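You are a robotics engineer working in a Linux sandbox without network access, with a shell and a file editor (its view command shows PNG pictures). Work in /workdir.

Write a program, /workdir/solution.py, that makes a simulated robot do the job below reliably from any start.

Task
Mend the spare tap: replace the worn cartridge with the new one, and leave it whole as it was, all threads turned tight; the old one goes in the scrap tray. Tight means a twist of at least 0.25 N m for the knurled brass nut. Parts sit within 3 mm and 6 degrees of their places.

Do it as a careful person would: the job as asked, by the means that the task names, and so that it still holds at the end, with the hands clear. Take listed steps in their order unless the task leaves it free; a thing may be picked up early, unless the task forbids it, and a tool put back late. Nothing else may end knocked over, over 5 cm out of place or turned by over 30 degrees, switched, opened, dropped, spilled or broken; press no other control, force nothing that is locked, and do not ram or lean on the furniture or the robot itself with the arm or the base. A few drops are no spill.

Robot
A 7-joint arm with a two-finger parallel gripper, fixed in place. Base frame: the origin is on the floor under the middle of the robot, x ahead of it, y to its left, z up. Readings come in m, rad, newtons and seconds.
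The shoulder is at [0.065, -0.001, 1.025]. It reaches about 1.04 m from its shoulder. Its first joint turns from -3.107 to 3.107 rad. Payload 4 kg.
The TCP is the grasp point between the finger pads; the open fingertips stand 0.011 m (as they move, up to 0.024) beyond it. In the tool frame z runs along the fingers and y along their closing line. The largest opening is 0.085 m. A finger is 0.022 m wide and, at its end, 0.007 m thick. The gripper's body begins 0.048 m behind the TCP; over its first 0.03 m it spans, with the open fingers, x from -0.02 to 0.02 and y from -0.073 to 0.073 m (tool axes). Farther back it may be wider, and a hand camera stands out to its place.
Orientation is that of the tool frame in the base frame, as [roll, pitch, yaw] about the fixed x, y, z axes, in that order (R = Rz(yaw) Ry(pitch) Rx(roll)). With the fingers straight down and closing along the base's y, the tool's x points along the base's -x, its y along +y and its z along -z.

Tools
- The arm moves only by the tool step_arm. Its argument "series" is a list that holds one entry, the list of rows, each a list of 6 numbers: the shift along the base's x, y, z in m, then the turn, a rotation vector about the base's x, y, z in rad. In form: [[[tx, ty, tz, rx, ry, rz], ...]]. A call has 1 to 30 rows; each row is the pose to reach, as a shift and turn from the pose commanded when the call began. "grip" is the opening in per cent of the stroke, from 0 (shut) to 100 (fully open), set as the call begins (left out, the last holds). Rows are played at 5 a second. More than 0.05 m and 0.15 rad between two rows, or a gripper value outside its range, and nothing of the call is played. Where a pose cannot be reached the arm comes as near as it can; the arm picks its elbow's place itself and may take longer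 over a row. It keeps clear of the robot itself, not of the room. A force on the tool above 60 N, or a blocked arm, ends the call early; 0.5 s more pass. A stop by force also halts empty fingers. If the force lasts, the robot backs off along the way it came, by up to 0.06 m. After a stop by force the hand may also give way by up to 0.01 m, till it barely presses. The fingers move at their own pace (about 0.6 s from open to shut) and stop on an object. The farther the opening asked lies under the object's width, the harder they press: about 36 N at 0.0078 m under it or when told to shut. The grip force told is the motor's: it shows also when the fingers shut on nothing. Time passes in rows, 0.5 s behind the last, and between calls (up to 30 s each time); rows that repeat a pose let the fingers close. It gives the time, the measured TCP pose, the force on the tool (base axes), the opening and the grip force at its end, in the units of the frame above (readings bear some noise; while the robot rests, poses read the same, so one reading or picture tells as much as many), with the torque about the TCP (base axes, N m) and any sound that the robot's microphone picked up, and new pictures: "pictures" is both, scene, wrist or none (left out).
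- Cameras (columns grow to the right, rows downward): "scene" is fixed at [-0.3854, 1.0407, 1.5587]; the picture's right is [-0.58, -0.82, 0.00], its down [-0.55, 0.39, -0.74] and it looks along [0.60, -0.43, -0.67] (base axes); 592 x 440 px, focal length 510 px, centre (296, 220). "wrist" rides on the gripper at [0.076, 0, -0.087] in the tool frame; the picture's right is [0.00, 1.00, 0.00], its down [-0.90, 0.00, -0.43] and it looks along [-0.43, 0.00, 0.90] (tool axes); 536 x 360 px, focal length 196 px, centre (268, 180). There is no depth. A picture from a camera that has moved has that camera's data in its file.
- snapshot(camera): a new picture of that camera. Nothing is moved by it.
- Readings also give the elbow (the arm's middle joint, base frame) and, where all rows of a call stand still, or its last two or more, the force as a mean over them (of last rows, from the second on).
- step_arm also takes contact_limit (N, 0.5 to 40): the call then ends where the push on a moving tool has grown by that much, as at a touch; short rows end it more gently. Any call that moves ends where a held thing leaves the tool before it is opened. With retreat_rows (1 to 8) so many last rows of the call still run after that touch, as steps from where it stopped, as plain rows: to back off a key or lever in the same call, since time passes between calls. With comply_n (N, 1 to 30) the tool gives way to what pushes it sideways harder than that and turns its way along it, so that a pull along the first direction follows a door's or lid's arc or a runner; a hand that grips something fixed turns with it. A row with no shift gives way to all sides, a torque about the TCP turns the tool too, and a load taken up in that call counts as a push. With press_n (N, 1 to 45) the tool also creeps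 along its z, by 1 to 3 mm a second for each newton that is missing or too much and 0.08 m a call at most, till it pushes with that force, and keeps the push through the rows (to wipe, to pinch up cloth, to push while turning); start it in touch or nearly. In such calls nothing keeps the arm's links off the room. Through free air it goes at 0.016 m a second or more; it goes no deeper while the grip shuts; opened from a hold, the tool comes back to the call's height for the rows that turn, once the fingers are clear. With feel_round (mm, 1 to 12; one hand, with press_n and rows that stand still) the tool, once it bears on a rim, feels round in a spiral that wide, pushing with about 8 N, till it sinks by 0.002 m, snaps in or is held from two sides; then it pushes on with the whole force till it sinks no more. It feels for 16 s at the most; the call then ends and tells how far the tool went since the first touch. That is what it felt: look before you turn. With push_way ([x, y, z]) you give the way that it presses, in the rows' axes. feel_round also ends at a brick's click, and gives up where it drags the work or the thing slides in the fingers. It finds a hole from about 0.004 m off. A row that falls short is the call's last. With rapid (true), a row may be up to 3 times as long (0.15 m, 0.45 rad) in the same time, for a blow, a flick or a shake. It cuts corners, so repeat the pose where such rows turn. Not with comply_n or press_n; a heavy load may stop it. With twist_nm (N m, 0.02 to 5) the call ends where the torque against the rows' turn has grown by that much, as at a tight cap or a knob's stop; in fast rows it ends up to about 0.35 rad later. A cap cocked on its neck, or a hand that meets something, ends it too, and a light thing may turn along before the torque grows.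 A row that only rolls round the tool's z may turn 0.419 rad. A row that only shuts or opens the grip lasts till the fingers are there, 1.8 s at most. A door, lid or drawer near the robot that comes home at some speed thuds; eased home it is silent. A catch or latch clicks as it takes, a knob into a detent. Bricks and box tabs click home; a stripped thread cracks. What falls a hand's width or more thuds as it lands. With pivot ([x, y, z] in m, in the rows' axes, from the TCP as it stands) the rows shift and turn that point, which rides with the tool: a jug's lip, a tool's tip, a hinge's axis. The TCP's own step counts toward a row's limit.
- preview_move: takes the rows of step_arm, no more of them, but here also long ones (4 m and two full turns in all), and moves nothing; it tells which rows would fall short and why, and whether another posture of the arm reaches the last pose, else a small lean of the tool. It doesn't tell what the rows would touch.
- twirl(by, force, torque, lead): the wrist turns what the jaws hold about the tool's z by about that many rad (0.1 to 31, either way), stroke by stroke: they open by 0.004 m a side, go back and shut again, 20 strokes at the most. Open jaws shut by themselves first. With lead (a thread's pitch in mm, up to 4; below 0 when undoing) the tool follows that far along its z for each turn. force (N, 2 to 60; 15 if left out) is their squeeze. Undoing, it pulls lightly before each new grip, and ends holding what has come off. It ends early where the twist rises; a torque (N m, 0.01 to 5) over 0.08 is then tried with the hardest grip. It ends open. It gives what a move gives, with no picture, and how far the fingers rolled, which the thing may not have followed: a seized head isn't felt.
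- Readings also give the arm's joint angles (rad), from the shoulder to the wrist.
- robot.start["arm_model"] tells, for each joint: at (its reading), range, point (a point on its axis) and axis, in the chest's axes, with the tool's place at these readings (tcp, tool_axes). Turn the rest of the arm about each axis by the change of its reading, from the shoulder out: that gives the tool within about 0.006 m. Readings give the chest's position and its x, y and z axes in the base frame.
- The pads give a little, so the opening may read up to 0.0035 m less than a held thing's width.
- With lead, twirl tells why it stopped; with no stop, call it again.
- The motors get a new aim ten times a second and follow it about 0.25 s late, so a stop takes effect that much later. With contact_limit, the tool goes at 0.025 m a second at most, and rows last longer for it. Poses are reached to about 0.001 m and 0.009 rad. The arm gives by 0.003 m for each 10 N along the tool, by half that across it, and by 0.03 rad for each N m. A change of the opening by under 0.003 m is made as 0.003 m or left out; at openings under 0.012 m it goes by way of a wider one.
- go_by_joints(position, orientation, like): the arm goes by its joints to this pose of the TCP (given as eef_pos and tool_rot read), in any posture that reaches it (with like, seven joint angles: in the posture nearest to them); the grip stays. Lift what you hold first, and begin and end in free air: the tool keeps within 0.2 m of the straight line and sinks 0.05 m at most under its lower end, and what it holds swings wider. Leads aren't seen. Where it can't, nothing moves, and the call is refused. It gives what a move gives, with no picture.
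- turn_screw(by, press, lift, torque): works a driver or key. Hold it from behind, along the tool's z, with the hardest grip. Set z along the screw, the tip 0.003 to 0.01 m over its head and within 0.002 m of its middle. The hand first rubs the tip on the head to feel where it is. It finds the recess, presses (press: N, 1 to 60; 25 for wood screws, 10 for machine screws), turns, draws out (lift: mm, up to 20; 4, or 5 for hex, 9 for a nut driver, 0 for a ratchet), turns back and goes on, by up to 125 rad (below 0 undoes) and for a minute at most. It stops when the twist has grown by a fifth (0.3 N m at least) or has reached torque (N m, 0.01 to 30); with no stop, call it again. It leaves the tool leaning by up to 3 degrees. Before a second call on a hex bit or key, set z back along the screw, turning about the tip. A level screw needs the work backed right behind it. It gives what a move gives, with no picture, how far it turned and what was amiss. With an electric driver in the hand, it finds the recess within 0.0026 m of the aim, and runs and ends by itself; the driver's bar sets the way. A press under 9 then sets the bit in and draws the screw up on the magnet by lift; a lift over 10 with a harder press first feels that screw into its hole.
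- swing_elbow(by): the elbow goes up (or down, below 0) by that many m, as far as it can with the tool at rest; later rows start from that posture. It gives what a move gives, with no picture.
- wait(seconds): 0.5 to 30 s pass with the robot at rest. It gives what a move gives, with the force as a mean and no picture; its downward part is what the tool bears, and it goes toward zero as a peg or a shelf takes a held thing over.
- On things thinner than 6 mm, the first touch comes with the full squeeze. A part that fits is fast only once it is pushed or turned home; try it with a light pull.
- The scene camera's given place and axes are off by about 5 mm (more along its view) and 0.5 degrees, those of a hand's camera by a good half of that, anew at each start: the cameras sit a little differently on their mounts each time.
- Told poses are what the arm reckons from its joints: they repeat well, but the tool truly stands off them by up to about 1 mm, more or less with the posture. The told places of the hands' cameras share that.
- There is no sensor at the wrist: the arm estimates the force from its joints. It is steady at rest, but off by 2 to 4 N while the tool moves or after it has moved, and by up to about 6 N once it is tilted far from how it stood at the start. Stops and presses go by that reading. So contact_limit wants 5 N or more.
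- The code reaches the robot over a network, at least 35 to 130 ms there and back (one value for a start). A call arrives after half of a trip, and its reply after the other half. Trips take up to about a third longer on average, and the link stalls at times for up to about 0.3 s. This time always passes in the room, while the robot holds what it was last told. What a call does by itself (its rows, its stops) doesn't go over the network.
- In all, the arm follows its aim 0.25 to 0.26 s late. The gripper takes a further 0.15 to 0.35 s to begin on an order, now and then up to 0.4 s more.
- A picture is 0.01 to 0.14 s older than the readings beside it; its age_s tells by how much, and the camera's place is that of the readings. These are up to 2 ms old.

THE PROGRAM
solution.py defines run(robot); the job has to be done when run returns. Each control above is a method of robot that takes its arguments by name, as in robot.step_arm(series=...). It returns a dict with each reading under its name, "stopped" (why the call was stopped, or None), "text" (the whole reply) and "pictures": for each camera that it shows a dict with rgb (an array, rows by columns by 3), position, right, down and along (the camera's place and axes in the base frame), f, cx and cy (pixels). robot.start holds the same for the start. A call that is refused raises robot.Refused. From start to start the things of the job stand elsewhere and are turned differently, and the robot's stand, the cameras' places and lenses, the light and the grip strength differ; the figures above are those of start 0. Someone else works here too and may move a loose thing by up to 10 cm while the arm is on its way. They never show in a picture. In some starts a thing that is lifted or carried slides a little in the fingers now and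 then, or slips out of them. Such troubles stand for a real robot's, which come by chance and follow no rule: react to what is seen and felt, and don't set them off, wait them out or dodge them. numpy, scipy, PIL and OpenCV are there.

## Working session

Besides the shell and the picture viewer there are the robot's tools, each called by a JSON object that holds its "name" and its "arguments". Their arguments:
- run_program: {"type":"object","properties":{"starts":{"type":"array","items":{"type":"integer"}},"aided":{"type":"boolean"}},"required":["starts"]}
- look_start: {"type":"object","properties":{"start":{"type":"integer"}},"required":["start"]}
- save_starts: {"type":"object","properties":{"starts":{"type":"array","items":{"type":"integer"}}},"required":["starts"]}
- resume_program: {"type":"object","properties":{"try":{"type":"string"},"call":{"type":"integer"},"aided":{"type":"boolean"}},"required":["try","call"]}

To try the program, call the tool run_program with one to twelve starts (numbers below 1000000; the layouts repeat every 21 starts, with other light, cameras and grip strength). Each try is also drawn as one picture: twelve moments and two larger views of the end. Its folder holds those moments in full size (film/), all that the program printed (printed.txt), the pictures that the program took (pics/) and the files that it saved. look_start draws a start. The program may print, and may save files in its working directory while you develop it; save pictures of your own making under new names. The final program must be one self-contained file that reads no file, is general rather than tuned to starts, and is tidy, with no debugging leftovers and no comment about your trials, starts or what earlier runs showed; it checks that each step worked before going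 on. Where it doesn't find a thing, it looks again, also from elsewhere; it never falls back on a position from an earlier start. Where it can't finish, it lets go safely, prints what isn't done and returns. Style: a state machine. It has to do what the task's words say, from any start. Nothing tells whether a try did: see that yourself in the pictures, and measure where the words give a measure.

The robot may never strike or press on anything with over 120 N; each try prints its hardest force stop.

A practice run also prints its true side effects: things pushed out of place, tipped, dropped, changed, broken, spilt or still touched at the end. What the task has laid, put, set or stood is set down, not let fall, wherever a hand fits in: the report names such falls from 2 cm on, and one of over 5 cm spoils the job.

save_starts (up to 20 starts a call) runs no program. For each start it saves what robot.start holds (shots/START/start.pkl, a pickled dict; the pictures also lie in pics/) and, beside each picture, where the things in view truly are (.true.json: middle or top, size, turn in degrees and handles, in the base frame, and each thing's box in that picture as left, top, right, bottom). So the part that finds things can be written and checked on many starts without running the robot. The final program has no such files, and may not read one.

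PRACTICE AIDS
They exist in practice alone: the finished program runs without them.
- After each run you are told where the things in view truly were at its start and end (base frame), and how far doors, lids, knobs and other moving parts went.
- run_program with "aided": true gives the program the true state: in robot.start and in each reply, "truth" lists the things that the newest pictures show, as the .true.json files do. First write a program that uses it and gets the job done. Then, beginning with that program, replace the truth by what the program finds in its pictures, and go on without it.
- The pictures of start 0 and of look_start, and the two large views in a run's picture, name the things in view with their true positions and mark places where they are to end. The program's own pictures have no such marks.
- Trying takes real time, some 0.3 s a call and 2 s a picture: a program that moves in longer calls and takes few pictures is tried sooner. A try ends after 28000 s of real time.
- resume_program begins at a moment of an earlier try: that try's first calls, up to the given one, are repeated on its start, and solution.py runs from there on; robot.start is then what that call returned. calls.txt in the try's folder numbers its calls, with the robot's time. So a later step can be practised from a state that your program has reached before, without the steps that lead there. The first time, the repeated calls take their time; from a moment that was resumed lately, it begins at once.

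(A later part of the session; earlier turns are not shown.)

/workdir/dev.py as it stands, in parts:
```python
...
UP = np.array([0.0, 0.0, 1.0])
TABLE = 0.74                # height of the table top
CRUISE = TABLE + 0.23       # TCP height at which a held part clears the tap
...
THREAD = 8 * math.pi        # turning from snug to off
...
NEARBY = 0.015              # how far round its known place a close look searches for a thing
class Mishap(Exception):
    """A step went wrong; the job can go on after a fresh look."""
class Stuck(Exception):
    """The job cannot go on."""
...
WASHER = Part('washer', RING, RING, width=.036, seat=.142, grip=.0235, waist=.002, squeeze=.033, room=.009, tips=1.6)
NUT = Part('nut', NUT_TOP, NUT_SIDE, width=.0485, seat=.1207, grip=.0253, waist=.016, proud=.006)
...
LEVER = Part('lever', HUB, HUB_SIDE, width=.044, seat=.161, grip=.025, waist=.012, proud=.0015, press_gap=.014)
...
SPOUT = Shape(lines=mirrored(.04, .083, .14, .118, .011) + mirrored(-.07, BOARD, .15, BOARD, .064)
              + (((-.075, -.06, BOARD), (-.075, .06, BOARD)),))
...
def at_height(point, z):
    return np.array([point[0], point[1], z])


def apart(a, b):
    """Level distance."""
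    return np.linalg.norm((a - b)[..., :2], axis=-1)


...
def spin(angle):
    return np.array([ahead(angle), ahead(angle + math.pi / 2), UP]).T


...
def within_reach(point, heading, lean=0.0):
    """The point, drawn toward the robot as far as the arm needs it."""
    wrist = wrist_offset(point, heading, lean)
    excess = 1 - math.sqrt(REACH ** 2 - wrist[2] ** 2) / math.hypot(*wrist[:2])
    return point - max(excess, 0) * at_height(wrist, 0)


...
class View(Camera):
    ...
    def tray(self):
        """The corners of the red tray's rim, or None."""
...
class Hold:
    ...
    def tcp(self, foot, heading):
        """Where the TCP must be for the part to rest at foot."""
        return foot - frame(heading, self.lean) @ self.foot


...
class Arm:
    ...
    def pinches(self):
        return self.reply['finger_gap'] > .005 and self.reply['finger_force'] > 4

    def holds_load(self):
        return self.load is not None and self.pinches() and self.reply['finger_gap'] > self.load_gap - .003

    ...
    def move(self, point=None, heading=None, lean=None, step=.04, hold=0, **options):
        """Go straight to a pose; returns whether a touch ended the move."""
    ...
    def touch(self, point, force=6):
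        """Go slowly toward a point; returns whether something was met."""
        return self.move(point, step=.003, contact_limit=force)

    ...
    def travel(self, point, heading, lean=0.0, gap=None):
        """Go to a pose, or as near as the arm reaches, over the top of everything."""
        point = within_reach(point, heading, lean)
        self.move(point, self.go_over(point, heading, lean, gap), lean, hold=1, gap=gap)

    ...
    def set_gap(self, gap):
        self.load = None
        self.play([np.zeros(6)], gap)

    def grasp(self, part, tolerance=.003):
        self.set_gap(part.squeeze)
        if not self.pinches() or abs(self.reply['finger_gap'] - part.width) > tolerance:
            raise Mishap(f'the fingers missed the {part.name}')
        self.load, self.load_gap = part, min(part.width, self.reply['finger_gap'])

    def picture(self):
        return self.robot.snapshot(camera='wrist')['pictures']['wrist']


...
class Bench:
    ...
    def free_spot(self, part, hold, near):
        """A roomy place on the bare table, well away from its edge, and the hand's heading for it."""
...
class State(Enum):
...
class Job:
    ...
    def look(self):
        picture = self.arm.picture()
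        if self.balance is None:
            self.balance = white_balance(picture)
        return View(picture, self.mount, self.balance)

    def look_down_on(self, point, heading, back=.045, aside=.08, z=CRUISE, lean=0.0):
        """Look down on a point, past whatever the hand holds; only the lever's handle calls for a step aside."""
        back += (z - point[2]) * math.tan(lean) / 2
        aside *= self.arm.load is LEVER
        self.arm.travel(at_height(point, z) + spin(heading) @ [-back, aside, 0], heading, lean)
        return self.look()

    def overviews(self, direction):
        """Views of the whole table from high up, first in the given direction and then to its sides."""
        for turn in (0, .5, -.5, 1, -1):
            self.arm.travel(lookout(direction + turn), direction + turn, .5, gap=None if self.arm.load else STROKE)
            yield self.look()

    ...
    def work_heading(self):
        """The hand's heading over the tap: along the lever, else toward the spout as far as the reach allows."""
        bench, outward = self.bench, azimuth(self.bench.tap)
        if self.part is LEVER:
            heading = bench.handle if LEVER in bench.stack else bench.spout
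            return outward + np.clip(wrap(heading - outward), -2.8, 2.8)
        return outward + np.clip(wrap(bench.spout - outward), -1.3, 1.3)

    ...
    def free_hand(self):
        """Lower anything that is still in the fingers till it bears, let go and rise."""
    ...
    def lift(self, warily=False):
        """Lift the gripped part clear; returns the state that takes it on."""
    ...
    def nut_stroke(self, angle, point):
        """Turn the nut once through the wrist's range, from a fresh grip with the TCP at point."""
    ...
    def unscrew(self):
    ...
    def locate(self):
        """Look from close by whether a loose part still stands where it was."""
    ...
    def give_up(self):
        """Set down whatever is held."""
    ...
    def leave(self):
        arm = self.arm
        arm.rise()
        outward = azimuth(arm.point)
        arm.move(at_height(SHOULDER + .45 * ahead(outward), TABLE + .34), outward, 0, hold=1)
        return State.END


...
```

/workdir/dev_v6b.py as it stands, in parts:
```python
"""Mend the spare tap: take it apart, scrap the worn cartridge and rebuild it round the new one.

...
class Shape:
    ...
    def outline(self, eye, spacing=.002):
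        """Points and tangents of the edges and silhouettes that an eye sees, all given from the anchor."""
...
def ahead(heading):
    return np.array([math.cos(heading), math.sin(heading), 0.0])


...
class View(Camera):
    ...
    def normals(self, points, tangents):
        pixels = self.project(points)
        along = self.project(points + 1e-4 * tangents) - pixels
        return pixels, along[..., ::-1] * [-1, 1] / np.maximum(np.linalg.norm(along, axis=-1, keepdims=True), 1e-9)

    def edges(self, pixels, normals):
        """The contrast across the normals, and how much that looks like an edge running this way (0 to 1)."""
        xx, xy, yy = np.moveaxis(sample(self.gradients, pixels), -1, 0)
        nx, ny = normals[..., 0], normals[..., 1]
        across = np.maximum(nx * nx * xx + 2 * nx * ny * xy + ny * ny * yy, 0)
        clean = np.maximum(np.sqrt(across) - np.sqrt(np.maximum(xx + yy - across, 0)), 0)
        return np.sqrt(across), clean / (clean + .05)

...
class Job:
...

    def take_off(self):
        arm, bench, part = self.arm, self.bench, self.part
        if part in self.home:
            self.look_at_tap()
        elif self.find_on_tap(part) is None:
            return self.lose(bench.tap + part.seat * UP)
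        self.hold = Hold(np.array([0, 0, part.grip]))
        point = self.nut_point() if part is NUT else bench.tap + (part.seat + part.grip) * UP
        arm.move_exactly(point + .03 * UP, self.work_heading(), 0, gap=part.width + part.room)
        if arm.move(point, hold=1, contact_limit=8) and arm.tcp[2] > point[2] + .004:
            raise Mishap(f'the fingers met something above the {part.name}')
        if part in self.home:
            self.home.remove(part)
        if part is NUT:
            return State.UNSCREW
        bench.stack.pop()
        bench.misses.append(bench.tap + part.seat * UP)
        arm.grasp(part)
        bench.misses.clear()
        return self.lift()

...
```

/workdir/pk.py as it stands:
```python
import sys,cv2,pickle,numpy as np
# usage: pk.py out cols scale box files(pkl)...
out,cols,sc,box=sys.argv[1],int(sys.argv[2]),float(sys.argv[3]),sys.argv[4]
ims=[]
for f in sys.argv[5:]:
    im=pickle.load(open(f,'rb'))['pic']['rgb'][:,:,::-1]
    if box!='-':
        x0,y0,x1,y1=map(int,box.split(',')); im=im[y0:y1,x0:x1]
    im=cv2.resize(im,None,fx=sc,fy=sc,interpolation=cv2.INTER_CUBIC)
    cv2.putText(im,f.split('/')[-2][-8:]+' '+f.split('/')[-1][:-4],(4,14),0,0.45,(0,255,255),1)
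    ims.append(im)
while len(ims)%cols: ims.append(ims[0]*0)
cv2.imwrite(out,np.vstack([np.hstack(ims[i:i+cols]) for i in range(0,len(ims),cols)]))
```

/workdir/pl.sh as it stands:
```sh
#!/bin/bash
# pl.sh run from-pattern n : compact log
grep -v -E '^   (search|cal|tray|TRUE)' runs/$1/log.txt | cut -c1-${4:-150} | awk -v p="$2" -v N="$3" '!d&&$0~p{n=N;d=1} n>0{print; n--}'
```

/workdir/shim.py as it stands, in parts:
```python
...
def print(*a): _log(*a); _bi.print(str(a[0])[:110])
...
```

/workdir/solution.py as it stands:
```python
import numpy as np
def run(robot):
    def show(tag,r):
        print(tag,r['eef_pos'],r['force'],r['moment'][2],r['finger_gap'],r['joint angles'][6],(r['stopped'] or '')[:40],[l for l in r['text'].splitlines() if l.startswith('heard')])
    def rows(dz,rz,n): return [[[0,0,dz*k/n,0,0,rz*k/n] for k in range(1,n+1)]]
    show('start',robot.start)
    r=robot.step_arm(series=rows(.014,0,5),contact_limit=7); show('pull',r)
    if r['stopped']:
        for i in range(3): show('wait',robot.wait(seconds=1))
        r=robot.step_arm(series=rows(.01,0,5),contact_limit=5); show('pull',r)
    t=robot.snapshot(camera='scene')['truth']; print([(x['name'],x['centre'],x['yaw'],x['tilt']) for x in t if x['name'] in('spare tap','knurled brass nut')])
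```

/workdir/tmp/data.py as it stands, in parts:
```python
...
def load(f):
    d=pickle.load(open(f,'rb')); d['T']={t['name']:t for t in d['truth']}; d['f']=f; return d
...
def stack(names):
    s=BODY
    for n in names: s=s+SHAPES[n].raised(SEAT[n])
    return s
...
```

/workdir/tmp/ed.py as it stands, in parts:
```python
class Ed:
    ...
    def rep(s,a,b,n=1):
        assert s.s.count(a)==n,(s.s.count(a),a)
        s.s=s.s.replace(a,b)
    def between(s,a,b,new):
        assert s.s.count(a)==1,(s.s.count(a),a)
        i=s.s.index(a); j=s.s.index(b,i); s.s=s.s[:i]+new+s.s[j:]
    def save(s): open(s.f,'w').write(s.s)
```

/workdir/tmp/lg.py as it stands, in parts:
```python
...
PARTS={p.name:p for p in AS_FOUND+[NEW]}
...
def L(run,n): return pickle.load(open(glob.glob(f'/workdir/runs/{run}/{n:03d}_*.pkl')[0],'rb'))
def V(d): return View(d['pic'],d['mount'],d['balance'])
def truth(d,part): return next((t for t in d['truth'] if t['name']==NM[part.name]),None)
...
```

```bash
cd /workdir/tmp; cat ed.py; cat lg.py | head -60; cat > e40.py <<'EOF'
from ed import Ed
e=Ed()
# 1 unscrew
e.between("    def unscrew(self):","    def locate(self):",'''    def unscrew(self):
        arm = self.arm
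        if self.undone >= THREAD:
            arm.grasp(NUT)
        for _ in range(10):
            if self.undone >= THREAD and self.pull_nut():
                self.bench.stack.pop()
                self.undone = THREAD
                return self.lift()
            self.nut_stroke(5.4, self.nut_point())
        raise Stuck('the nut does not come off')

''')
e.rep('''    def nut_point(self):''','''    def pull_nut(self):
        """Pull lightly on the gripped nut, again if the thread's start catches; returns whether it came off."""
        clear = self.arm.point + .014 * UP
        return not all(self.arm.touch(clear, 7) for _ in range(3))

    def nut_point(self):''')
# 3 lead-in rows
e.rep('''            batch, poses = poses[:24], poses[24:]''','''            batch, poses = poses[:20], poses[20:]''')
e.rep('''            if np.linalg.norm(rows[0][3:]) > .14:
                rows.insert(0, rows[0] / 2)
''','''            lead_in = math.ceil(max(np.linalg.norm(rows[0][:3]) / .045, np.linalg.norm(rows[0][3:]) / .14))
            rows = [rows[0] * k / lead_in for k in range(1, lead_in)] + rows
''')
e.rep('''    def go_over(self, point, heading, lean=0.0, gap=None):''','''    def cruise(self, point, heading, lean, gap):
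        """Go through free air to a pose, bending the way inward where it would leave the arm's reach."""
        goal = within_reach(point, heading, lean)
        for pose in np.linspace([*self.point, self.heading, self.lean], [*goal, heading, lean], 7)[1:-1]:
            station = within_reach(pose[:3], *pose[3:])
            if apart(station, pose[:3]) > .003:
                self.move(station, *pose[3:], gap=gap)
        self.move(goal, heading, lean, gap=gap)

    def go_over(self, point, heading, lean=0.0, gap=None):''')
e.rep('''                self.move(within_reach(at_height(point, max(point[2], CRUISE)), heading, lean), heading, lean, gap=gap)
''','''                self.cruise(at_height(point, max(point[2], CRUISE)), heading, lean, gap)
''')
# 4 blocked
e.rep('''        stopped = self.reply['stopped']
''','''        stopped = self.reply['stopped'] or ''
        self.fell_short |= 'blocked' in stopped
''')
e.rep("self.visits[state, self.part] > 12","self.visits[state, self.part] > 20")
# 5 set-down look
e.between("    def look_down_on(","    def overviews(",'''    def look_down_on(self, point, heading, back=.045, z=CRUISE):
        """Look down on a point, past whatever the hand holds; only the lever's handle calls for a step aside."""
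        aside = math.copysign(.05, math.sin(self.hold.twist) + .1) if self.arm.load is LEVER else 0
        self.arm.travel(at_height(point, z) + spin(heading) @ [-back, aside, 0], heading)
        return self.look()

''')
e.rep("self.work_heading(), aside=.05)","self.work_heading())")
e.rep("view = self.look_down_on(spot, heading, lean=min(max(self.hold.lean, 0), .6))","view = self.look_down_on(spot, heading, back=0 if self.hold.fit_for_tap else .045)")
e.rep('''        worth = (np.min([room, from_tap - .05, self.from_tall - .05], 0).clip(max=.09 if part is LEVER else .065)
                 + .25 * self.from_edge.clip(max=.24) - .03 * apart(self.cells, near) - .1 * (radius - .62).clip(0))
''','''        too_far = (radius - (.62 if hold.fit_for_tap else .55)).clip(0)
        worth = (np.min([room, from_tap - .05, self.from_tall - .05], 0).clip(max=.09 if part is LEVER else .065)
                 + .25 * self.from_edge.clip(max=.24) - .03 * apart(self.cells, near) - .1 * too_far)
''')
# 6 give up
e.between("    def give_up(self):","    def leave(self):",'''    def give_up(self):
        """Set down whatever is held, on a free spot if there is one."""
        arm, bench = self.arm, self.bench
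        if arm.holds_load() and self.part not in bench.stack:
            bench.misses.clear()
            with suppress(Stuck, Mishap):
                spot, heading = bench.free_spot(self.part, self.hold, arm.point)
                arm.travel(self.hold.tcp(at_height(spot, TABLE + .10), heading), heading, self.hold.lean)
        if self.part:
            self.free_hand()
        return State.LEAVE

''')
# 7 washer on edge
e.rep("self.reply['finger_gap'] > .005 and","self.reply['finger_gap'] > .0015 and")
e.between("    def grasp(self, part, tolerance","    def picture(self):",'''    def grasp(self, part, by_its_ends=False, tolerance=.003):
        width = part.height if by_its_ends else part.width
        self.set_gap(min(part.squeeze, width - .003))
        if not self.pinches() or abs(self.reply['finger_gap'] - width) > tolerance:
            raise Mishap(f'the fingers missed the {part.name}')
        self.load, self.load_gap = part, min(width, part.width, self.reply['finger_gap'])

''')
e.rep('''    tolerance: float = .003  # by how much the opening may then differ from the part's width
''','''    by_its_ends: bool = False
    tolerance: float = .003  # by how much the opening may then differ from the part's size
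''')
e.rep('''                            cost + shallow + narrow + fall, .003 + abs(span - part.width))''',
'''                            cost + shallow + narrow + fall, by_its_ends, tolerance)''')
e.rep('''    for depth, shallow in ((.012, 0)''','''    tolerance = .003 + abs(span - (part.height if by_its_ends else part.width))
    for depth, shallow in ((.012, 0)''')
e.rep("arm.grasp(part, grasp.tolerance)","arm.grasp(part, grasp.by_its_ends, grasp.tolerance)")
e.rep('''        return .85 ** sum((clearance > .008,''','''        if part is WASHER and apart(rest.foot, self.tray_floor) < .1:
            return .7 * (rest.tilt == 0)        # the red tray's rim looks much like a washer on edge
        return .85 ** sum((clearance > .008,''')
e.rep('''            red_on_red = part is WASHER and apart(rest.foot, bench.tray_floor) < .1
            return rest.score * .85 ** (2 * red_on_red + sum(apart(rest.foot, miss) < NEARBY for miss in bench.misses))
''','''            return rest.score * .85 ** sum(apart(rest.foot, miss) < NEARBY for miss in bench.misses)
''')
e.save()
EOF
python3 e40.py; cd ..; python3 -c "import dev"; grep -n "shut = min" dev.py
```

```text
class Ed:
    def __init__(s,f='/workdir/dev.py'): s.f=f; s.s=open(f).read()
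    def rep(s,a,b,n=1):
        assert s.s.count(a)==n,(s.s.count(a),a)
        s.s=s.s.replace(a,b)
    def between(s,a,b,new):
        assert s.s.count(a)==1,(s.s.count(a),a)
        i=s.s.index(a); j=s.s.index(b,i); s.s=s.s[:i]+new+s.s[j:]
    def save(s): open(s.f,'w').write(s.s)
# helpers for logged v6 runs
import pickle,glob,sys,time
sys.path.insert(0,'/workdir')
from dev import *
PARTS={p.name:p for p in AS_FOUND+[NEW]}
NM={'lever':'tap lever','dome':'chrome dome','nut':'knurled brass nut','washer':'red washer','worn cartridge':'worn cartridge','new cartridge':'new cartridge'}
def L(run,n): return pickle.load(open(glob.glob(f'/workdir/runs/{run}/{n:03d}_*.pkl')[0],'rb'))
def V(d): return View(d['pic'],d['mount'],d['balance'])
def truth(d,part): return next((t for t in d['truth'] if t['name']==NM[part.name]),None)
def bench(d):
    b=Bench(); b.tap,b.spout,b.tray=d['tap'],d['spout'],d['tray']; b.stack=[PARTS[x] for x in d['stack']]; b.loose={PARTS[k]:Rest(*v) for k,v in d['loose'].items()}; return b
def draw(views,part,r,half=40,size=400):
    ims=[]
    for v in views:
        x,y=v.project(r.middle(part)).astype(int); im=cv2.copyMakeBorder(v.picture['rgb'][:,:,::-1],300,300,300,300,0)[y+300-half:y+300+half,x+300-half:x+300+half]
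        im=cv2.resize(im,(size,size),interpolation=cv2.INTER_CUBIC); P,T=part.whole.turned(r.axes).outline(v.eye-r.foot,.003)
        w=v.nearest_edges(r.foot+P,T,.7)[2]
        for p,k in zip((v.project(r.foot+P)-[x-half,y-half]+.5)*size/2/half,w): cv2.circle(im,tuple(map(int,p)),2,(0,255,0) if k>.3 else (0,0,255),-1)
        ims.append(im)
    return np.hstack(ims)
1067:            shut = min(grasp.gap - .007, part.width)
```

```bash
cd /workdir/tmp; cat > t41.py <<'EOF'
from lg import *
from multiprocessing import Pool
import collections
fs=[f for r in ('032','033') for s in ('take_off','fit','inspect') for f in glob.glob(f'/workdir/runs/{r}_*/*_{s}_*.pkl')]
def one(f):
    d=pickle.load(open(f,'rb')); t=next((t for t in d['truth'] or [] if t['name']=='spare tap'),None)
    if not t: return None
    y=math.radians(t['yaw']); c=at_height(np.array(t['centre'])+.0535*ahead(y),TABLE)
    if apart(c,d['pos'])>.09: return None
    v=V(d); angles=y+math.pi+np.arange(-math.pi,math.pi,.006)
    turns = Rotation.from_rotvec(np.outer(angles, UP)).as_matrix().transpose(0, 2, 1)
    foot=d['tap'] if apart(d['tap'],c)<.004 else c
    points, tangents = SPOUT.outline(v.eye - foot, .003)
    s = np.convolve(v.edges(*v.normals(foot + points @ turns, tangents @ turns))[1].mean(1),np.ones(5)/5,'same')
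    ins=np.abs(angles-y-math.pi)<.05; out=np.abs(angles-y-math.pi)>.2
    return f[14:],d['load'],s[ins].max(),s[out].max(),float(angles[out][s[out].argmax()]-y-math.pi)
with Pool(6) as p: R=[r for r in p.map(one,fs) if r]
by=collections.defaultdict(list)
for r in R: by[r[1]].append(r)
for k,v in by.items():
    q=np.array([r[3]/r[2] for r in v]); print(k,len(v),'true',np.round(np.percentile([r[2] for r in v],[0,10,50]),2),'ratio',np.round(np.percentile(q,[50,90,100]),2))
for r in sorted(R,key=lambda r:-r[3]/r[2])[:10]: print(r[0],r[1],round(r[2],2),round(r[3],2),round(r[4],2))
EOF
python3 t41.py
```

```text
None 142 true [0.49 0.56 0.61] ratio [0.59 0.66 0.75]
new cartridge 11 true [0.48 0.54 0.58] ratio [0.61 0.65 0.69]
dome 10 true [0.5  0.53 0.55] ratio [0.64 0.68 0.68]
nut 10 true [0.53 0.53 0.58] ratio [0.62 0.64 0.71]
lever 10 true [0.32 0.35 0.41] ratio [0.74 0.86 0.86]
washer 10 true [0.54 0.54 0.58] ratio [0.59 0.64 0.64]
032_start135/067_fit_lever.pkl lever 0.44 0.38 -3.13
033_start146/056_fit_lever.pkl lever 0.47 0.4 3.13
032_start133/100_fit_lever.pkl lever 0.35 0.28 3.07
033_start138/042_fit_lever.pkl lever 0.46 0.36 3.12
033_start147/116_inspect_dome.pkl None 0.52 0.39 3.13
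033_start144/107_fit_lever.pkl lever 0.37 0.28 0.21
033_start140/039_fit_lever.pkl lever 0.36 0.27 -2.57
033_start138/043_inspect_lever.pkl None 0.57 0.41 3.13
033_start143/098_fit_lever.pkl lever 0.38 0.28 -2.76
033_start143/092_fit_nut.pkl nut 0.53 0.37 3.13
```

```bash
cd /workdir/tmp; cat > e41.py <<'EOF'
from ed import Ed
e=Ed()
e.between("    def heading(self, shape, foot, around","    def tray(self):",'''    def heading(self, shape, foot, expected=None):
        """The turn about its axis at which a shape of straight edges fits best; an expected one is favoured."""
        offsets = np.arange(-math.pi, math.pi, .006)
        angles = offsets + (expected or 0)
        turns = Rotation.from_rotvec(np.outer(angles, UP)).as_matrix().transpose(0, 2, 1)
        points, tangents = shape.outline(self.eye - foot, .003)
        scores = self.edges(*self.normals(foot + points @ turns, tangents @ turns))[1].mean(1)
        if expected is not None:
            scores[np.abs(offsets) > .2] *= .85
        return angles[np.convolve(scores, np.ones(5), 'same').argmax()]

''')
e.rep("bench.spout = view.heading(SPOUT, found.point, *(() if moved else (bench.spout, .2)))","bench.spout = view.heading(SPOUT, found.point, None if moved else bench.spout)")
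e.save()
EOF
python3 e41.py; cd ..; python3 -c "import dev"; cp dev.py dev_v6c.py; cat dev.py shim.py drops.py > solution.py
```

```text
(no output)
```

{"name": "run_program", "arguments": {"starts": [148,149,150,151,152,153,154,155,156,157,158,159], "aided": true}}

```text
start 148: the program ran to its end; ended at 877 s after 454 calls; force stops 0; side effects: none; picture: runs/035_start148/film.png
truly, at the start (base frame, m): spare tap middle [0.286, 0.541, 0.806], turned -15.0 degrees; new cartridge middle [0.058, 0.686, 0.781], turned 54.0 degrees; chrome dome middle [0.338, 0.528, 0.879], turned -15.0 degrees; tap lever middle [0.307, 0.536, 0.918], turned -15.0 degrees; scrap top [0.499, 0.261, 0.744], turned -46.0 degrees; scrap tray middle [0.499, 0.261, 0.755], turned -46.0 degrees
truly, at the end (base frame, m): spare tap middle [0.287, 0.542, 0.806], turned -14.0 degrees; chrome dome middle [0.338, 0.528, 0.879], turned 1.0 degrees; tap lever middle [0.307, 0.536, 0.918], turned -14.0 degrees; worn cartridge middle [0.502, 0.26, 0.78], turned -121.0 degrees; scrap top [0.499, 0.261, 0.744], turned -46.0 degrees; scrap tray middle [0.499, 0.261, 0.755], turned -46.0 degrees
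DROP nut on the way at [0.371, 0.496, 0.969]
FIT: the nut slipped out of the fingers
felt 654.5 [0.3375, 0.5271, 0.8921][0.8, 3.8, -1.1] mean force: [-1.79, -1.77, 8.35] the tool went since the f
The tap is mended.

start 149: the program ran to its end; ended at 487 s after 272 calls; force stops 0; side effects: none; picture: runs/035_start149/film.png
truly, at the start (base frame, m): spare tap middle [0.199, 0.471, 0.806], turned 13.0 degrees; new cartridge middle [0.063, 0.63, 0.781], turned -13.0 degrees; chrome dome middle [0.251, 0.483, 0.879], turned 13.0 degrees; tap lever middle [0.219, 0.476, 0.918], turned 13.0 degrees; scrap top [0.479, 0.162, 0.744], turned -70.0 degrees
truly, at the end (base frame, m): spare tap middle [0.198, 0.471, 0.806], turned 13.0 degrees; new cartridge middle [0.063, 0.63, 0.781], turned -13.0 degrees; red washer middle [0.3, 0.465, 0.782], turned 148.0 degrees; knurled brass nut middle [0.379, 0.381, 0.755], turned 73.0 degrees; chrome dome middle [0.159, 0.6, 0.761], turned -30.0 degrees; tap lever middle [0.438, 0.527, 0.756], turned -126.0 degrees; worn cartridge middle [0.25, 0.483, 0.88], turned 13.0 degrees; scrap top [0.479, 0.162, 0.744], turned -70.0 degrees; scrap tray middle [0.479, 0.162, 0.755], turned -70.0 degrees
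DROP nut on the rise at [0.253, 0.485, 0.951]
UNSCREW: the nut slipped out of the fingers
DROP washer on the way at [0.264, 0.479, 0.97]
SET_DOWN: the washer slipped out of the fingers
PICK_UP: the fingers cannot get at the washer
Not done: the new cartridge is not home on the tap; the washer is not home on the tap; the nut is not home on

start 150: the program ran to its end; ended at 900 s after 489 calls; force stops 0; side effects: none; picture: runs/035_start150/film.png
truly, at the start (base frame, m): spare tap middle [0.345, 0.534, 0.806], turned -58.0 degrees; new cartridge middle [0.12, 0.813, 0.781], turned 163.0 degrees; chrome dome middle [0.373, 0.488, 0.879], turned -58.0 degrees; tap lever middle [0.356, 0.516, 0.918], turned -58.0 degrees; scrap top [0.563, 0.352, 0.744], turned -34.0 degrees; scrap tray middle [0.563, 0.352, 0.755], turned -34.0 degrees
truly, at the end (base frame, m): spare tap middle [0.345, 0.534, 0.806], turned -54.0 degrees; chrome dome middle [0.376, 0.491, 0.879], turned -45.0 degrees; tap lever middle [0.357, 0.517, 0.918], turned -54.0 degrees; worn cartridge middle [0.563, 0.351, 0.78], turned -136.0 degrees; scrap top [0.563, 0.352, 0.744], turned -34.0 degrees; scrap tray middle [0.563, 0.352, 0.755], turned -34.0 degrees
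DROP nut on the rise at [0.372, 0.488, 0.949]
UNSCREW: the nut slipped out of the fingers
DROP washer on the way at [0.398, 0.358, 0.97]
FIT: the washer slipped out of the fingers
The tap is mended.

start 151: the program ran to its end; ended at 1297 s after 716 calls; force stops 0; side effects: none; picture: runs/035_start151/film.png
truly, at the start (base frame, m): spare tap middle [0.302, 0.501, 0.806], turned -23.0 degrees; new cartridge middle [-0.031, 0.716, 0.781], turned 135.0 degrees; chrome dome middle [0.351, 0.48, 0.879], turned -23.0 degrees; tap lever middle [0.321, 0.493, 0.918], turned -23.0 degrees; scrap top [0.403, 0.212, 0.744], turned -51.0 degrees
truly, at the end (base frame, m): spare tap middle [0.302, 0.501, 0.806], turned -23.0 degrees; chrome dome middle [0.351, 0.48, 0.879], turned -98.0 degrees; tap lever middle [0.321, 0.493, 0.918], turned -23.0 degrees; worn cartridge middle [0.405, 0.212, 0.78], turned -124.0 degrees; scrap top [0.403, 0.212, 0.744], turned -51.0 degrees; scrap tray middle [0.403, 0.212, 0.755], turned -51.0 degrees
DROP lever on the way at [0.41, 0.458, 0.972]
SET_DOWN: the lever slipped out of the fingers
DROP dome on the way at [0.48, 0.319, 0.971]
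SET_DOWN: the dome slipped out of the fingers
PICK_UP: the fingers missed the dome
DROP washer on the rise at [0.348, 0.48, 0.956]
TAKE_OFF: the washer slipped out of the fingers
PICK_UP: the new cartridge slipped out of the fingers
The tap is mended.

start 152: the program ran to its end; ended at 1330 s after 637 calls; force stops 0; side effects: none; picture: runs/035_start152/film.png
truly, at the start (base frame, m): spare tap middle [0.251, 0.44, 0.806], turned -46.0 degrees; new cartridge middle [-0.004, 0.725, 0.781], turned -22.0 degrees; chrome dome middle [0.288, 0.401, 0.879], turned -46.0 degrees; tap lever middle [0.266, 0.425, 0.918], turned -46.0 degrees; scrap top [0.443, 0.244, 0.744], turned -62.0 degrees; scrap tray middle [0.443, 0.244, 0.755], turned -62.0 degrees
truly, at the end (base frame, m): spare tap middle [0.251, 0.439, 0.806], turned -46.0 degrees; chrome dome middle [0.287, 0.401, 0.879], turned -39.0 degrees; tap lever middle [0.265, 0.424, 0.918], turned -46.0 degrees; worn cartridge middle [0.444, 0.244, 0.78], turned -147.0 degrees; scrap top [0.443, 0.244, 0.744], turned -62.0 degrees; scrap tray middle [0.443, 0.244, 0.755], turned -62.0 degrees
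DROP lever on the rise at [0.29, 0.404, 0.968]
TAKE_OFF: the lever slipped out of the fingers
DROP lever on the way at [0.342, 0.582, 0.97]
SET_DOWN: the lever slipped out of the fingers
DROP washer on the way at [0.329, 0.369, 0.97]
FIT: the washer slipped out of the fingers
The tap is mended.

start 153: the program ran to its end; ended at 1620 s after 856 calls; force stops 0; side effects: none; picture: runs/035_start153/film.png
truly, at the start (base frame, m): spare tap middle [0.37, 0.621, 0.806], turned -49.0 degrees; new cartridge middle [0.044, 0.736, 0.781], turned -43.0 degrees; chrome dome middle [0.404, 0.58, 0.879], turned -49.0 degrees; tap lever middle [0.383, 0.605, 0.918], turned -49.0 degrees; scrap top [0.458, 0.314, 0.744], turned -79.0 degrees; scrap tray middle [0.458, 0.314, 0.755], turned -79.0 degrees
truly, at the end (base frame, m): spare tap middle [0.37, 0.62, 0.806], turned -49.0 degrees; chrome dome middle [0.405, 0.58, 0.879], turned -43.0 degrees; tap lever middle [0.384, 0.604, 0.918], turned -49.0 degrees; worn cartridge middle [0.455, 0.322, 0.78], turned -62.0 degrees; scrap top [0.458, 0.314, 0.744], turned -79.0 degrees; scrap tray middle [0.458, 0.314, 0.755], turned -79.0 degrees
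DROP nut on the rise at [0.4, 0.578, 0.948]
UNSCREW: the nut slipped out of the fingers
DROP worn cartridge on the rise at [0.402, 0.586, 0.949]
TAKE_OFF: the worn cartridge slipped out of the fingers
DROP dome on the rise at [0.483, 0.461, 0.917]
PICK_UP: the dome slipped out of the fingers
PICK_UP: the arm was stopped: stopped in row 1: the held thing left the tool; the commanded pose is now the me
The tap is mended.

start 154: the program ran to its end; ended at 1300 s after 678 calls; force stops 0; side effects: none; picture: runs/035_start154/film.png
truly, at the start (base frame, m): spare tap middle [0.368, 0.546, 0.806], turned -54.0 degrees; new cartridge middle [0.167, 0.726, 0.781], turned 139.0 degrees; chrome dome middle [0.399, 0.503, 0.879], turned -54.0 degrees; tap lever middle [0.381, 0.529, 0.918], turned -54.0 degrees; scrap top [0.642, 0.344, 0.744], turned -51.0 degrees
truly, at the end (base frame, m): spare tap middle [0.369, 0.546, 0.806], turned -54.0 degrees; chrome dome middle [0.4, 0.503, 0.879], turned -94.0 degrees; tap lever middle [0.381, 0.529, 0.918], turned -55.0 degrees; worn cartridge middle [0.638, 0.34, 0.78], turned -149.0 degrees; scrap top [0.642, 0.344, 0.744], turned -51.0 degrees
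DROP nut on the way at [0.442, 0.457, 0.97]
SET_DOWN: the nut slipped out of the fingers
PICK_UP: the fingers met something beside the nut
DROP washer on the way at [0.316, 0.534, 0.97]
FIT: the washer slipped out of the fingers
The tap is mended.

start 155: the program ran to its end; ended at 1928 s after 1019 calls; force stops 0; side effects: none; picture: runs/035_start155/film.png
truly, at the start (base frame, m): spare tap middle [0.372, 0.363, 0.806], turned -81.0 degrees; new cartridge middle [0.131, 0.619, 0.781], turned 130.0 degrees; chrome dome middle [0.38, 0.311, 0.879], turned -81.0 degrees; tap lever middle [0.376, 0.343, 0.918], turned -81.0 degrees; scrap top [0.49, 0.136, 0.744], turned -44.0 degrees; scrap tray middle [0.49, 0.136, 0.755], turned -44.0 degrees
truly, at the end (base frame, m): spare tap middle [0.373, 0.363, 0.806], turned -81.0 degrees; chrome dome middle [0.381, 0.31, 0.879], turned -45.0 degrees; tap lever middle [0.376, 0.342, 0.918], turned -80.0 degrees; worn cartridge middle [0.492, 0.138, 0.78], turned -142.0 degrees; scrap top [0.49, 0.136, 0.744], turned -44.0 degrees; scrap tray middle [0.49, 0.136, 0.755], turned -44.0 degrees
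DROP dome on the way at [0.409, 0.333, 0.97]
SET_DOWN: the dome slipped out of the fingers
PICK_UP: the dome slipped out of the fingers
PICK_UP: the fingers missed the dome
DROP dome on the rise at [0.22, 0.521, 0.907]
PICK_UP: the dome slipped out of the fingers
The tap is mended.

start 156: the program ran to its end; ended at 1556 s after 790 calls; force stops 0; side effects: none; picture: runs/035_start156/film.png
truly, at the start (base frame, m): spare tap middle [0.307, 0.377, 0.806], turned -28.0 degrees; new cartridge middle [0.009, 0.652, 0.781], turned 53.0 degrees; chrome dome middle [0.354, 0.352, 0.879], turned -28.0 degrees; tap lever middle [0.326, 0.367, 0.918], turned -28.0 degrees; scrap top [0.465, 0.2, 0.744], turned -48.0 degrees; scrap tray middle [0.465, 0.2, 0.755], turned -48.0 degrees
truly, at the end (base frame, m): spare tap middle [0.308, 0.376, 0.806], turned -29.0 degrees; chrome dome middle [0.355, 0.35, 0.879], turned 157.0 degrees; tap lever middle [0.326, 0.366, 0.918], turned -29.0 degrees; worn cartridge middle [0.629, 0.248, 0.776], turned 52.0 degrees; scrap top [0.466, 0.199, 0.744], turned -48.0 degrees; scrap tray middle [0.466, 0.199, 0.755], turned -48.0 degrees
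DROP dome on the way at [0.378, 0.364, 0.97]
SET_DOWN: the dome slipped out of the fingers
DROP new cartridge on the way at [0.106, 0.562, 0.97]
FIT: the new cartridge slipped out of the fingers
DROP nut on the way at [0.379, 0.315, 0.97]
FIT: the nut slipped out of the fingers
SET_DOWN: the arm was stopped: stopped in row 2: the arm was blocked (hand on something outside); the commande
The tap is mended.

start 157: the program ran to its end; ended at 3352 s after 1599 calls; force stops 0; side effects: none; picture: runs/035_start157/film.png
truly, at the start (base frame, m): spare tap middle [0.492, 0.464, 0.806], turned -57.0 degrees; new cartridge middle [0.196, 0.788, 0.781], turned -151.0 degrees; chrome dome middle [0.521, 0.419, 0.879], turned -57.0 degrees; tap lever middle [0.504, 0.446, 0.918], turned -57.0 degrees; scrap top [0.697, 0.289, 0.744], turned -50.0 degrees
truly, at the end (base frame, m): spare tap middle [0.492, 0.463, 0.806], turned -57.0 degrees; chrome dome middle [0.521, 0.419, 0.879], turned -55.0 degrees; tap lever middle [0.504, 0.446, 0.918], turned -58.0 degrees; worn cartridge middle [0.681, 0.279, 0.78], turned -129.0 degrees; scrap top [0.697, 0.289, 0.744], turned -50.0 degrees; scrap tray middle [0.697, 0.289, 0.755], turned -50.0 degrees
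DROP nut on the way at [0.559, 0.26, 0.97]
SET_DOWN: the nut slipped out of the fingers
DROP new cartridge on the rise at [0.223, 0.583, 0.926]
PICK_UP: the new cartridge slipped out of the fingers
PICK_UP: the fingers missed the new cartridge
felt 3287.4 [0.5205, 0.4204, 0.8955][1.3, -0.5, 0.8] mean force: [-0.23, -1.06, 2.59] the tool went since the 
The tap is mended.

start 158: the program ran to its end; ended at 1370 s after 722 calls; force stops 0; side effects: none; picture: runs/035_start158/film.png
truly, at the start (base frame, m): spare tap middle [0.206, 0.577, 0.806], turned 5.0 degrees; new cartridge middle [0.041, 0.757, 0.781], turned 171.0 degrees; chrome dome middle [0.259, 0.582, 0.879], turned 5.0 degrees; tap lever middle [0.227, 0.579, 0.918], turned 5.0 degrees; scrap top [0.496, 0.253, 0.744], turned -63.0 degrees
truly, at the end (base frame, m): spare tap middle [0.206, 0.577, 0.806], turned 8.0 degrees; chrome dome middle [0.259, 0.584, 0.879], turned -141.0 degrees; tap lever middle [0.227, 0.58, 0.918], turned 7.0 degrees; worn cartridge middle [0.497, 0.252, 0.78], turned -108.0 degrees; scrap top [0.496, 0.253, 0.744], turned -63.0 degrees
DROP dome on the way at [0.347, 0.526, 0.971]
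SET_DOWN: the dome slipped out of the fingers
DROP dome on the rise at [0.511, 0.463, 0.922]
PICK_UP: the dome slipped out of the fingers
DROP nut on the rise at [0.261, 0.586, 0.968]
UNSCREW: the nut slipped out of the fingers
The tap is mended.

start 159: the program ran to its end; ended at 667 s after 360 calls; force stops 0; side effects: none; picture: runs/035_start159/film.png
truly, at the start (base frame, m): spare tap middle [0.437, 0.547, 0.806], turned -35.0 degrees; new cartridge middle [0.134, 0.804, 0.781], turned 52.0 degrees; chrome dome middle [0.481, 0.517, 0.879], turned -35.0 degrees; tap lever middle [0.455, 0.535, 0.918], turned -35.0 degrees; scrap top [0.543, 0.295, 0.744], turned -45.0 degrees; scrap tray middle [0.543, 0.295, 0.755], turned -45.0 degrees
truly, at the end (base frame, m): spare tap middle [0.437, 0.547, 0.806], turned -35.0 degrees; chrome dome middle [0.481, 0.516, 0.879], turned -36.0 degrees; tap lever middle [0.454, 0.535, 0.918], turned -35.0 degrees; worn cartridge middle [0.543, 0.295, 0.78], turned -130.0 degrees; scrap top [0.543, 0.295, 0.744], turned -45.0 degrees; scrap tray middle [0.543, 0.295, 0.755], turned -45.0 degrees
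The tap is mended.
```

```bash
cd /workdir; ./pl.sh 035_start149 'DROP washer' 14; echo; ./pl.sh 035_start156 'DROP nut' 60 170
```

```text
DROP washer on the way at [0.264, 0.479, 0.97]
SET_DOWN: the washer slipped out of the fingers
   at [0.4598, 0.4197, 0.9703] 0.0419 0.0  []
    [([0.3, 0.465, 0.782], 148.0, 180)]
[358.3] recover washer (pic 36)
[359.5] search washer (pic 36)
   find3 washer 0.1 [0.44, 0.435, 0.758] tapframe [-175.0, 87.0, 18.0] tilt 92 err [139.6, -29.6, -24.0] tilt 180
   find3 washer 0.32 [0.301, 0.464, 0.777] tapframe [-46.0, 29.0, 37.0] tilt 0 err [1.1, -0.5, -4.7] tilt 180
   find3 washer 0.15 [0.255, 0.484, 0.891] tapframe [-4.0, 0.0, 151.0] tilt 93 err [-45.3, 19.0, 109.5] tilt 180
   find3 washer 0.16 [0.176, 0.585, 0.758] tapframe [51.0, -115.0, 18.0] tilt 108 err [-124.4, 119.7, -23.9] tilt 180
   find3 washer 0.22 [0.457, 0.556, 0.762] tapframe [-218.0, -27.0, 22.0] tilt 99 err [157.0, 91.4, -20.1] tilt 180
[469.9] pick_up washer (pic 57)
PICK_UP: the fingers cannot get at the washer
[469.9] give_up washer (pic 57)

DROP nut on the way at [0.379, 0.315, 0.97]
FIT: the nut slipped out of the fingers
   at [0.3791, 0.3156, 0.9704] 0.0544 0.1  ['heard: thud']
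    [([0.5, 0.161, 0.768], -133.0, 89)]
[871.7] recover nut (pic 82)
[873.0] search nut (pic 82)
   find3 nut 0.0 [0.382, 0.329, 0.78] tapframe [-37.0, 7.0, 40.0] tilt 163 err [-117.5, 168.1, 13.2] tilt 89
   find3 nut 0.32 [0.5, 0.16, 0.765] tapframe [-221.0, 100.0, 25.0] tilt 92 err [-0.6, -0.1, -2.5] tilt 89
   find3 nut 0.11 [0.348, 0.346, 0.878] tapframe [1.0, 8.0, 138.0] tilt 49 err [-152.2, 184.2, 109.4] tilt 89
   find3 nut 0.32 [0.497, 0.163, 0.766] tapframe [-217.0, 98.0, 26.0] tilt 85 err [-2.3, 1.5, -2.5] tilt 89
   find3 nut 0.32 [0.499, 0.162, 0.766] tapframe [-219.0, 99.0, 26.0] tilt 91 err [-0.7, 0.2, -1.9] tilt 89
[1000.5] pick_up nut (pic 103)
   grasp turn -1.17 lean 0 release 0.03 gap 0.067 room 0.004 r 0.47
[1039.7] set_down nut (pic 103)
   spot [0.54, 0.3, 0.74] radius 0.566 edge 0.305 tall 0.387 turn 0.35 ease 0.034
   lowered, excess -2.6 gap 0.0483 34.1 F [-1.5, 2.1, -0.6]
[1057.8] search nut (pic 104)
   find3 nut 0.33 [0.541, 0.3, 0.765] tapframe [-190.0, -43.0, 25.0] tilt 88 err [-0.5, 0.1, 0.8] tilt 90
   find3 nut 0.3 [0.539, 0.298, 0.765] tapframe [-190.0, -40.0, 25.0] tilt 92 err [-1.1, -0.5, 0.7] tilt 90
   find3 nut 0.16 [0.356, 0.351, 0.873] tapframe [-3.0, 0.0, 133.0] tilt 0 err [-185.2, 52.1, 107.8] tilt 90
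   find3 nut 0.36 [0.541, 0.3, 0.764] tapframe [-190.0, -42.0, 24.0] tilt 90 err [-1.1, -0.4, 0.4] tilt 90
   find3 nut 0.16 [0.534, 0.306, 0.773] tapframe [-181.0, -45.0, 33.0] tilt 80 err [-6.2, 6.6, 9.0] tilt 90
[1184.1] pick_up nut (pic 125)
   grasp turn 0.36 lean -0.18 release 1.2 gap 0.066 room 0.027 r 0.57
[1209.6] set_down nut (pic 125)
   spot [0.6, 0.32, 0.74] radius 0.628 edge 0.291 tall 0.379 turn 1.4 ease 0.031
      ['heard: thud']  [0.6041, 0.3092, 0.9716]
   lowered, excess 36.5 gap 0.0477 34.9 F [-0.7, 1.0, 0.8]
[1224.9] set_down nut (pic 126)
   spot [0.62, 0.38, 0.74] radius 0.677 edge 0.319 tall 0.323 turn 1.05 ease 0.033
SET_DOWN: the arm was stopped: stopped in row 2: the arm was blocked (hand on something outside); the commanded pose is now the measured one
   at [0.626, 0.3711, 0.8167] 0.0477 34.8 stopped in row 2: the arm was blocked (hand on som []
    [([0.625, 0.385, 0.814], 83.0, 14)]
[1241.0] recover nut (pic 127)
[1245.8] set_down nut (pic 127)
   spot [0.2, 0.56, 0.74] radius 0.577 edge 0.249 tall 0.203 turn -1.05 ease 0.033
   lowered, excess 0.4 gap 0.0477 34.4 F [-1.9, 1.5, 1.0]
[1271.7] search nut (pic 128)
   find3 nut 0.51 [0.206, 0.559, 0.756] tapframe [228.0, -111.0, 16.0] tilt 0 err [-1.3, 0.1, -0.1] tilt 0
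[1287.7] pick_up nut (pic 131)
   grasp turn 0.0 lean 0 release 0 gap 0.067 room 0.043 r 0.58
[1311.1] fit nut (pic 131)
   tap [0.3535, 0.3523] err [-1.7, 0.4] spout err -0.6 2
   hold 0.58 d [-0.1, -0.8, 0.3] [0.2, -0.0] err [0.2, -0.1, -0.3] tilt 0
   lowered, excess 1.7 gap 0.0483 34.6 F [-3.3, -0.8, 1.0]
[1323.0] tighten nut (pic 132)
   roll -5.4 1335.8 j 0.15 -2.145 [0.3544, 0.3515, 0.8909] [1.3, 2.3, 0.7] 0.14 0.0481
   roll -5.4 1350.5 j 0.281 -2.625 [0.3542, 0.3512, 0.8893] [1.5, -0.6, 0.6] -0.01 0.0483
   roll -5.4 1366.6 j 0.325 -2.677 [0.3542, 0.3512, 0.888] [-0.3, -1.6, 0.7] -0.11 0.0483
   roll -5.4 1384.3 j 0.344 -2.676 [0.3544, 0.351, 0.8864] [1.4, 0.1, -0.1] 0.03 0.0487
   roll -2.03 1396.8 j -0.08 -1.262 [0.3552, 0.3514, 0.8866] [3.0, 1.3, 0.6] -0.12 0.0481
   twirl (5, 0.35) 1.518 1415.1 ['fingers rolled: 1.518', 'strokes: 3'] [0.3544, 0.3514, 0.8856] [-0.27, 0.11, -0.09]
   twirl (1, 0.35) 0.332 1431.8 ['fingers rolled: 0.332', 'strokes: 2'] [0.3541, 0.3526, 0.8855] [-0.16, 0.11, -0.09]
   twirl (1, 0.35) 0.017 1445.4 ['fingers rolled: 0.017', 'strokes: 2'] [0.3544, 0.3522, 0.8857] [-0.16, -0.06, 0.04]
[1446.6] inspect nut (pic 132)
   tap [0.3537, 0.3511] err [-1.1, 1.0] spout err -0.1 3
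[1455.9] locate dome (pic 133)
   grasp turn 0.0 lean 0 release 0 gap 0.074 room 0.06 r 0.61
   standing dome 0.65 [0.52, 0.401, 0.759] tilt 0 err [-0.6, -0.3, 0.7] tilt 0
[1462.6] pick_up dome (pic 134)
```

```bash
cd /workdir/tmp; cat > t42.py <<'EOF'
from lg import *
run=sys.argv[1]; part=PARTS[sys.argv[2]]; last=None
for n in range(int(sys.argv[3]),int(sys.argv[4])):
    try: d=L(run,n)
    except IndexError: break
    t=truth(d,part)
    if t and (t['centre'],t['tilt'])!=last: last=(t['centre'],t['tilt']); print(n,last,d['loose'].get(part.name,[None])[0])
EOF
python3 t42.py 035_start156 'worn cartridge' 60 140; cd ..; python3 pk.py tmp/o.png 3 0.9 - runs/035_start156/{103,104,125,126,127,128}_*.pkl
```

```text
60 ([0.466, 0.2, 0.78], 0) [0.46543491 0.20083471 0.74485726]
82 ([0.499, 0.165, 0.77], 74) [0.46543491 0.20083471 0.74485726]
103 ([0.508, 0.258, 0.96], 70) [0.46543491 0.20083471 0.74485726]
104 ([0.537, 0.294, 0.761], 84) [0.46543491 0.20083471 0.74485726]
125 ([0.621, 0.264, 0.951], 60) [0.46543491 0.20083471 0.74485726]
126 ([0.625, 0.252, 0.776], 0) [0.46543491 0.20083471 0.74485726]
127 ([0.629, 0.248, 0.776], 0) [0.46543491 0.20083471 0.74485726]
```

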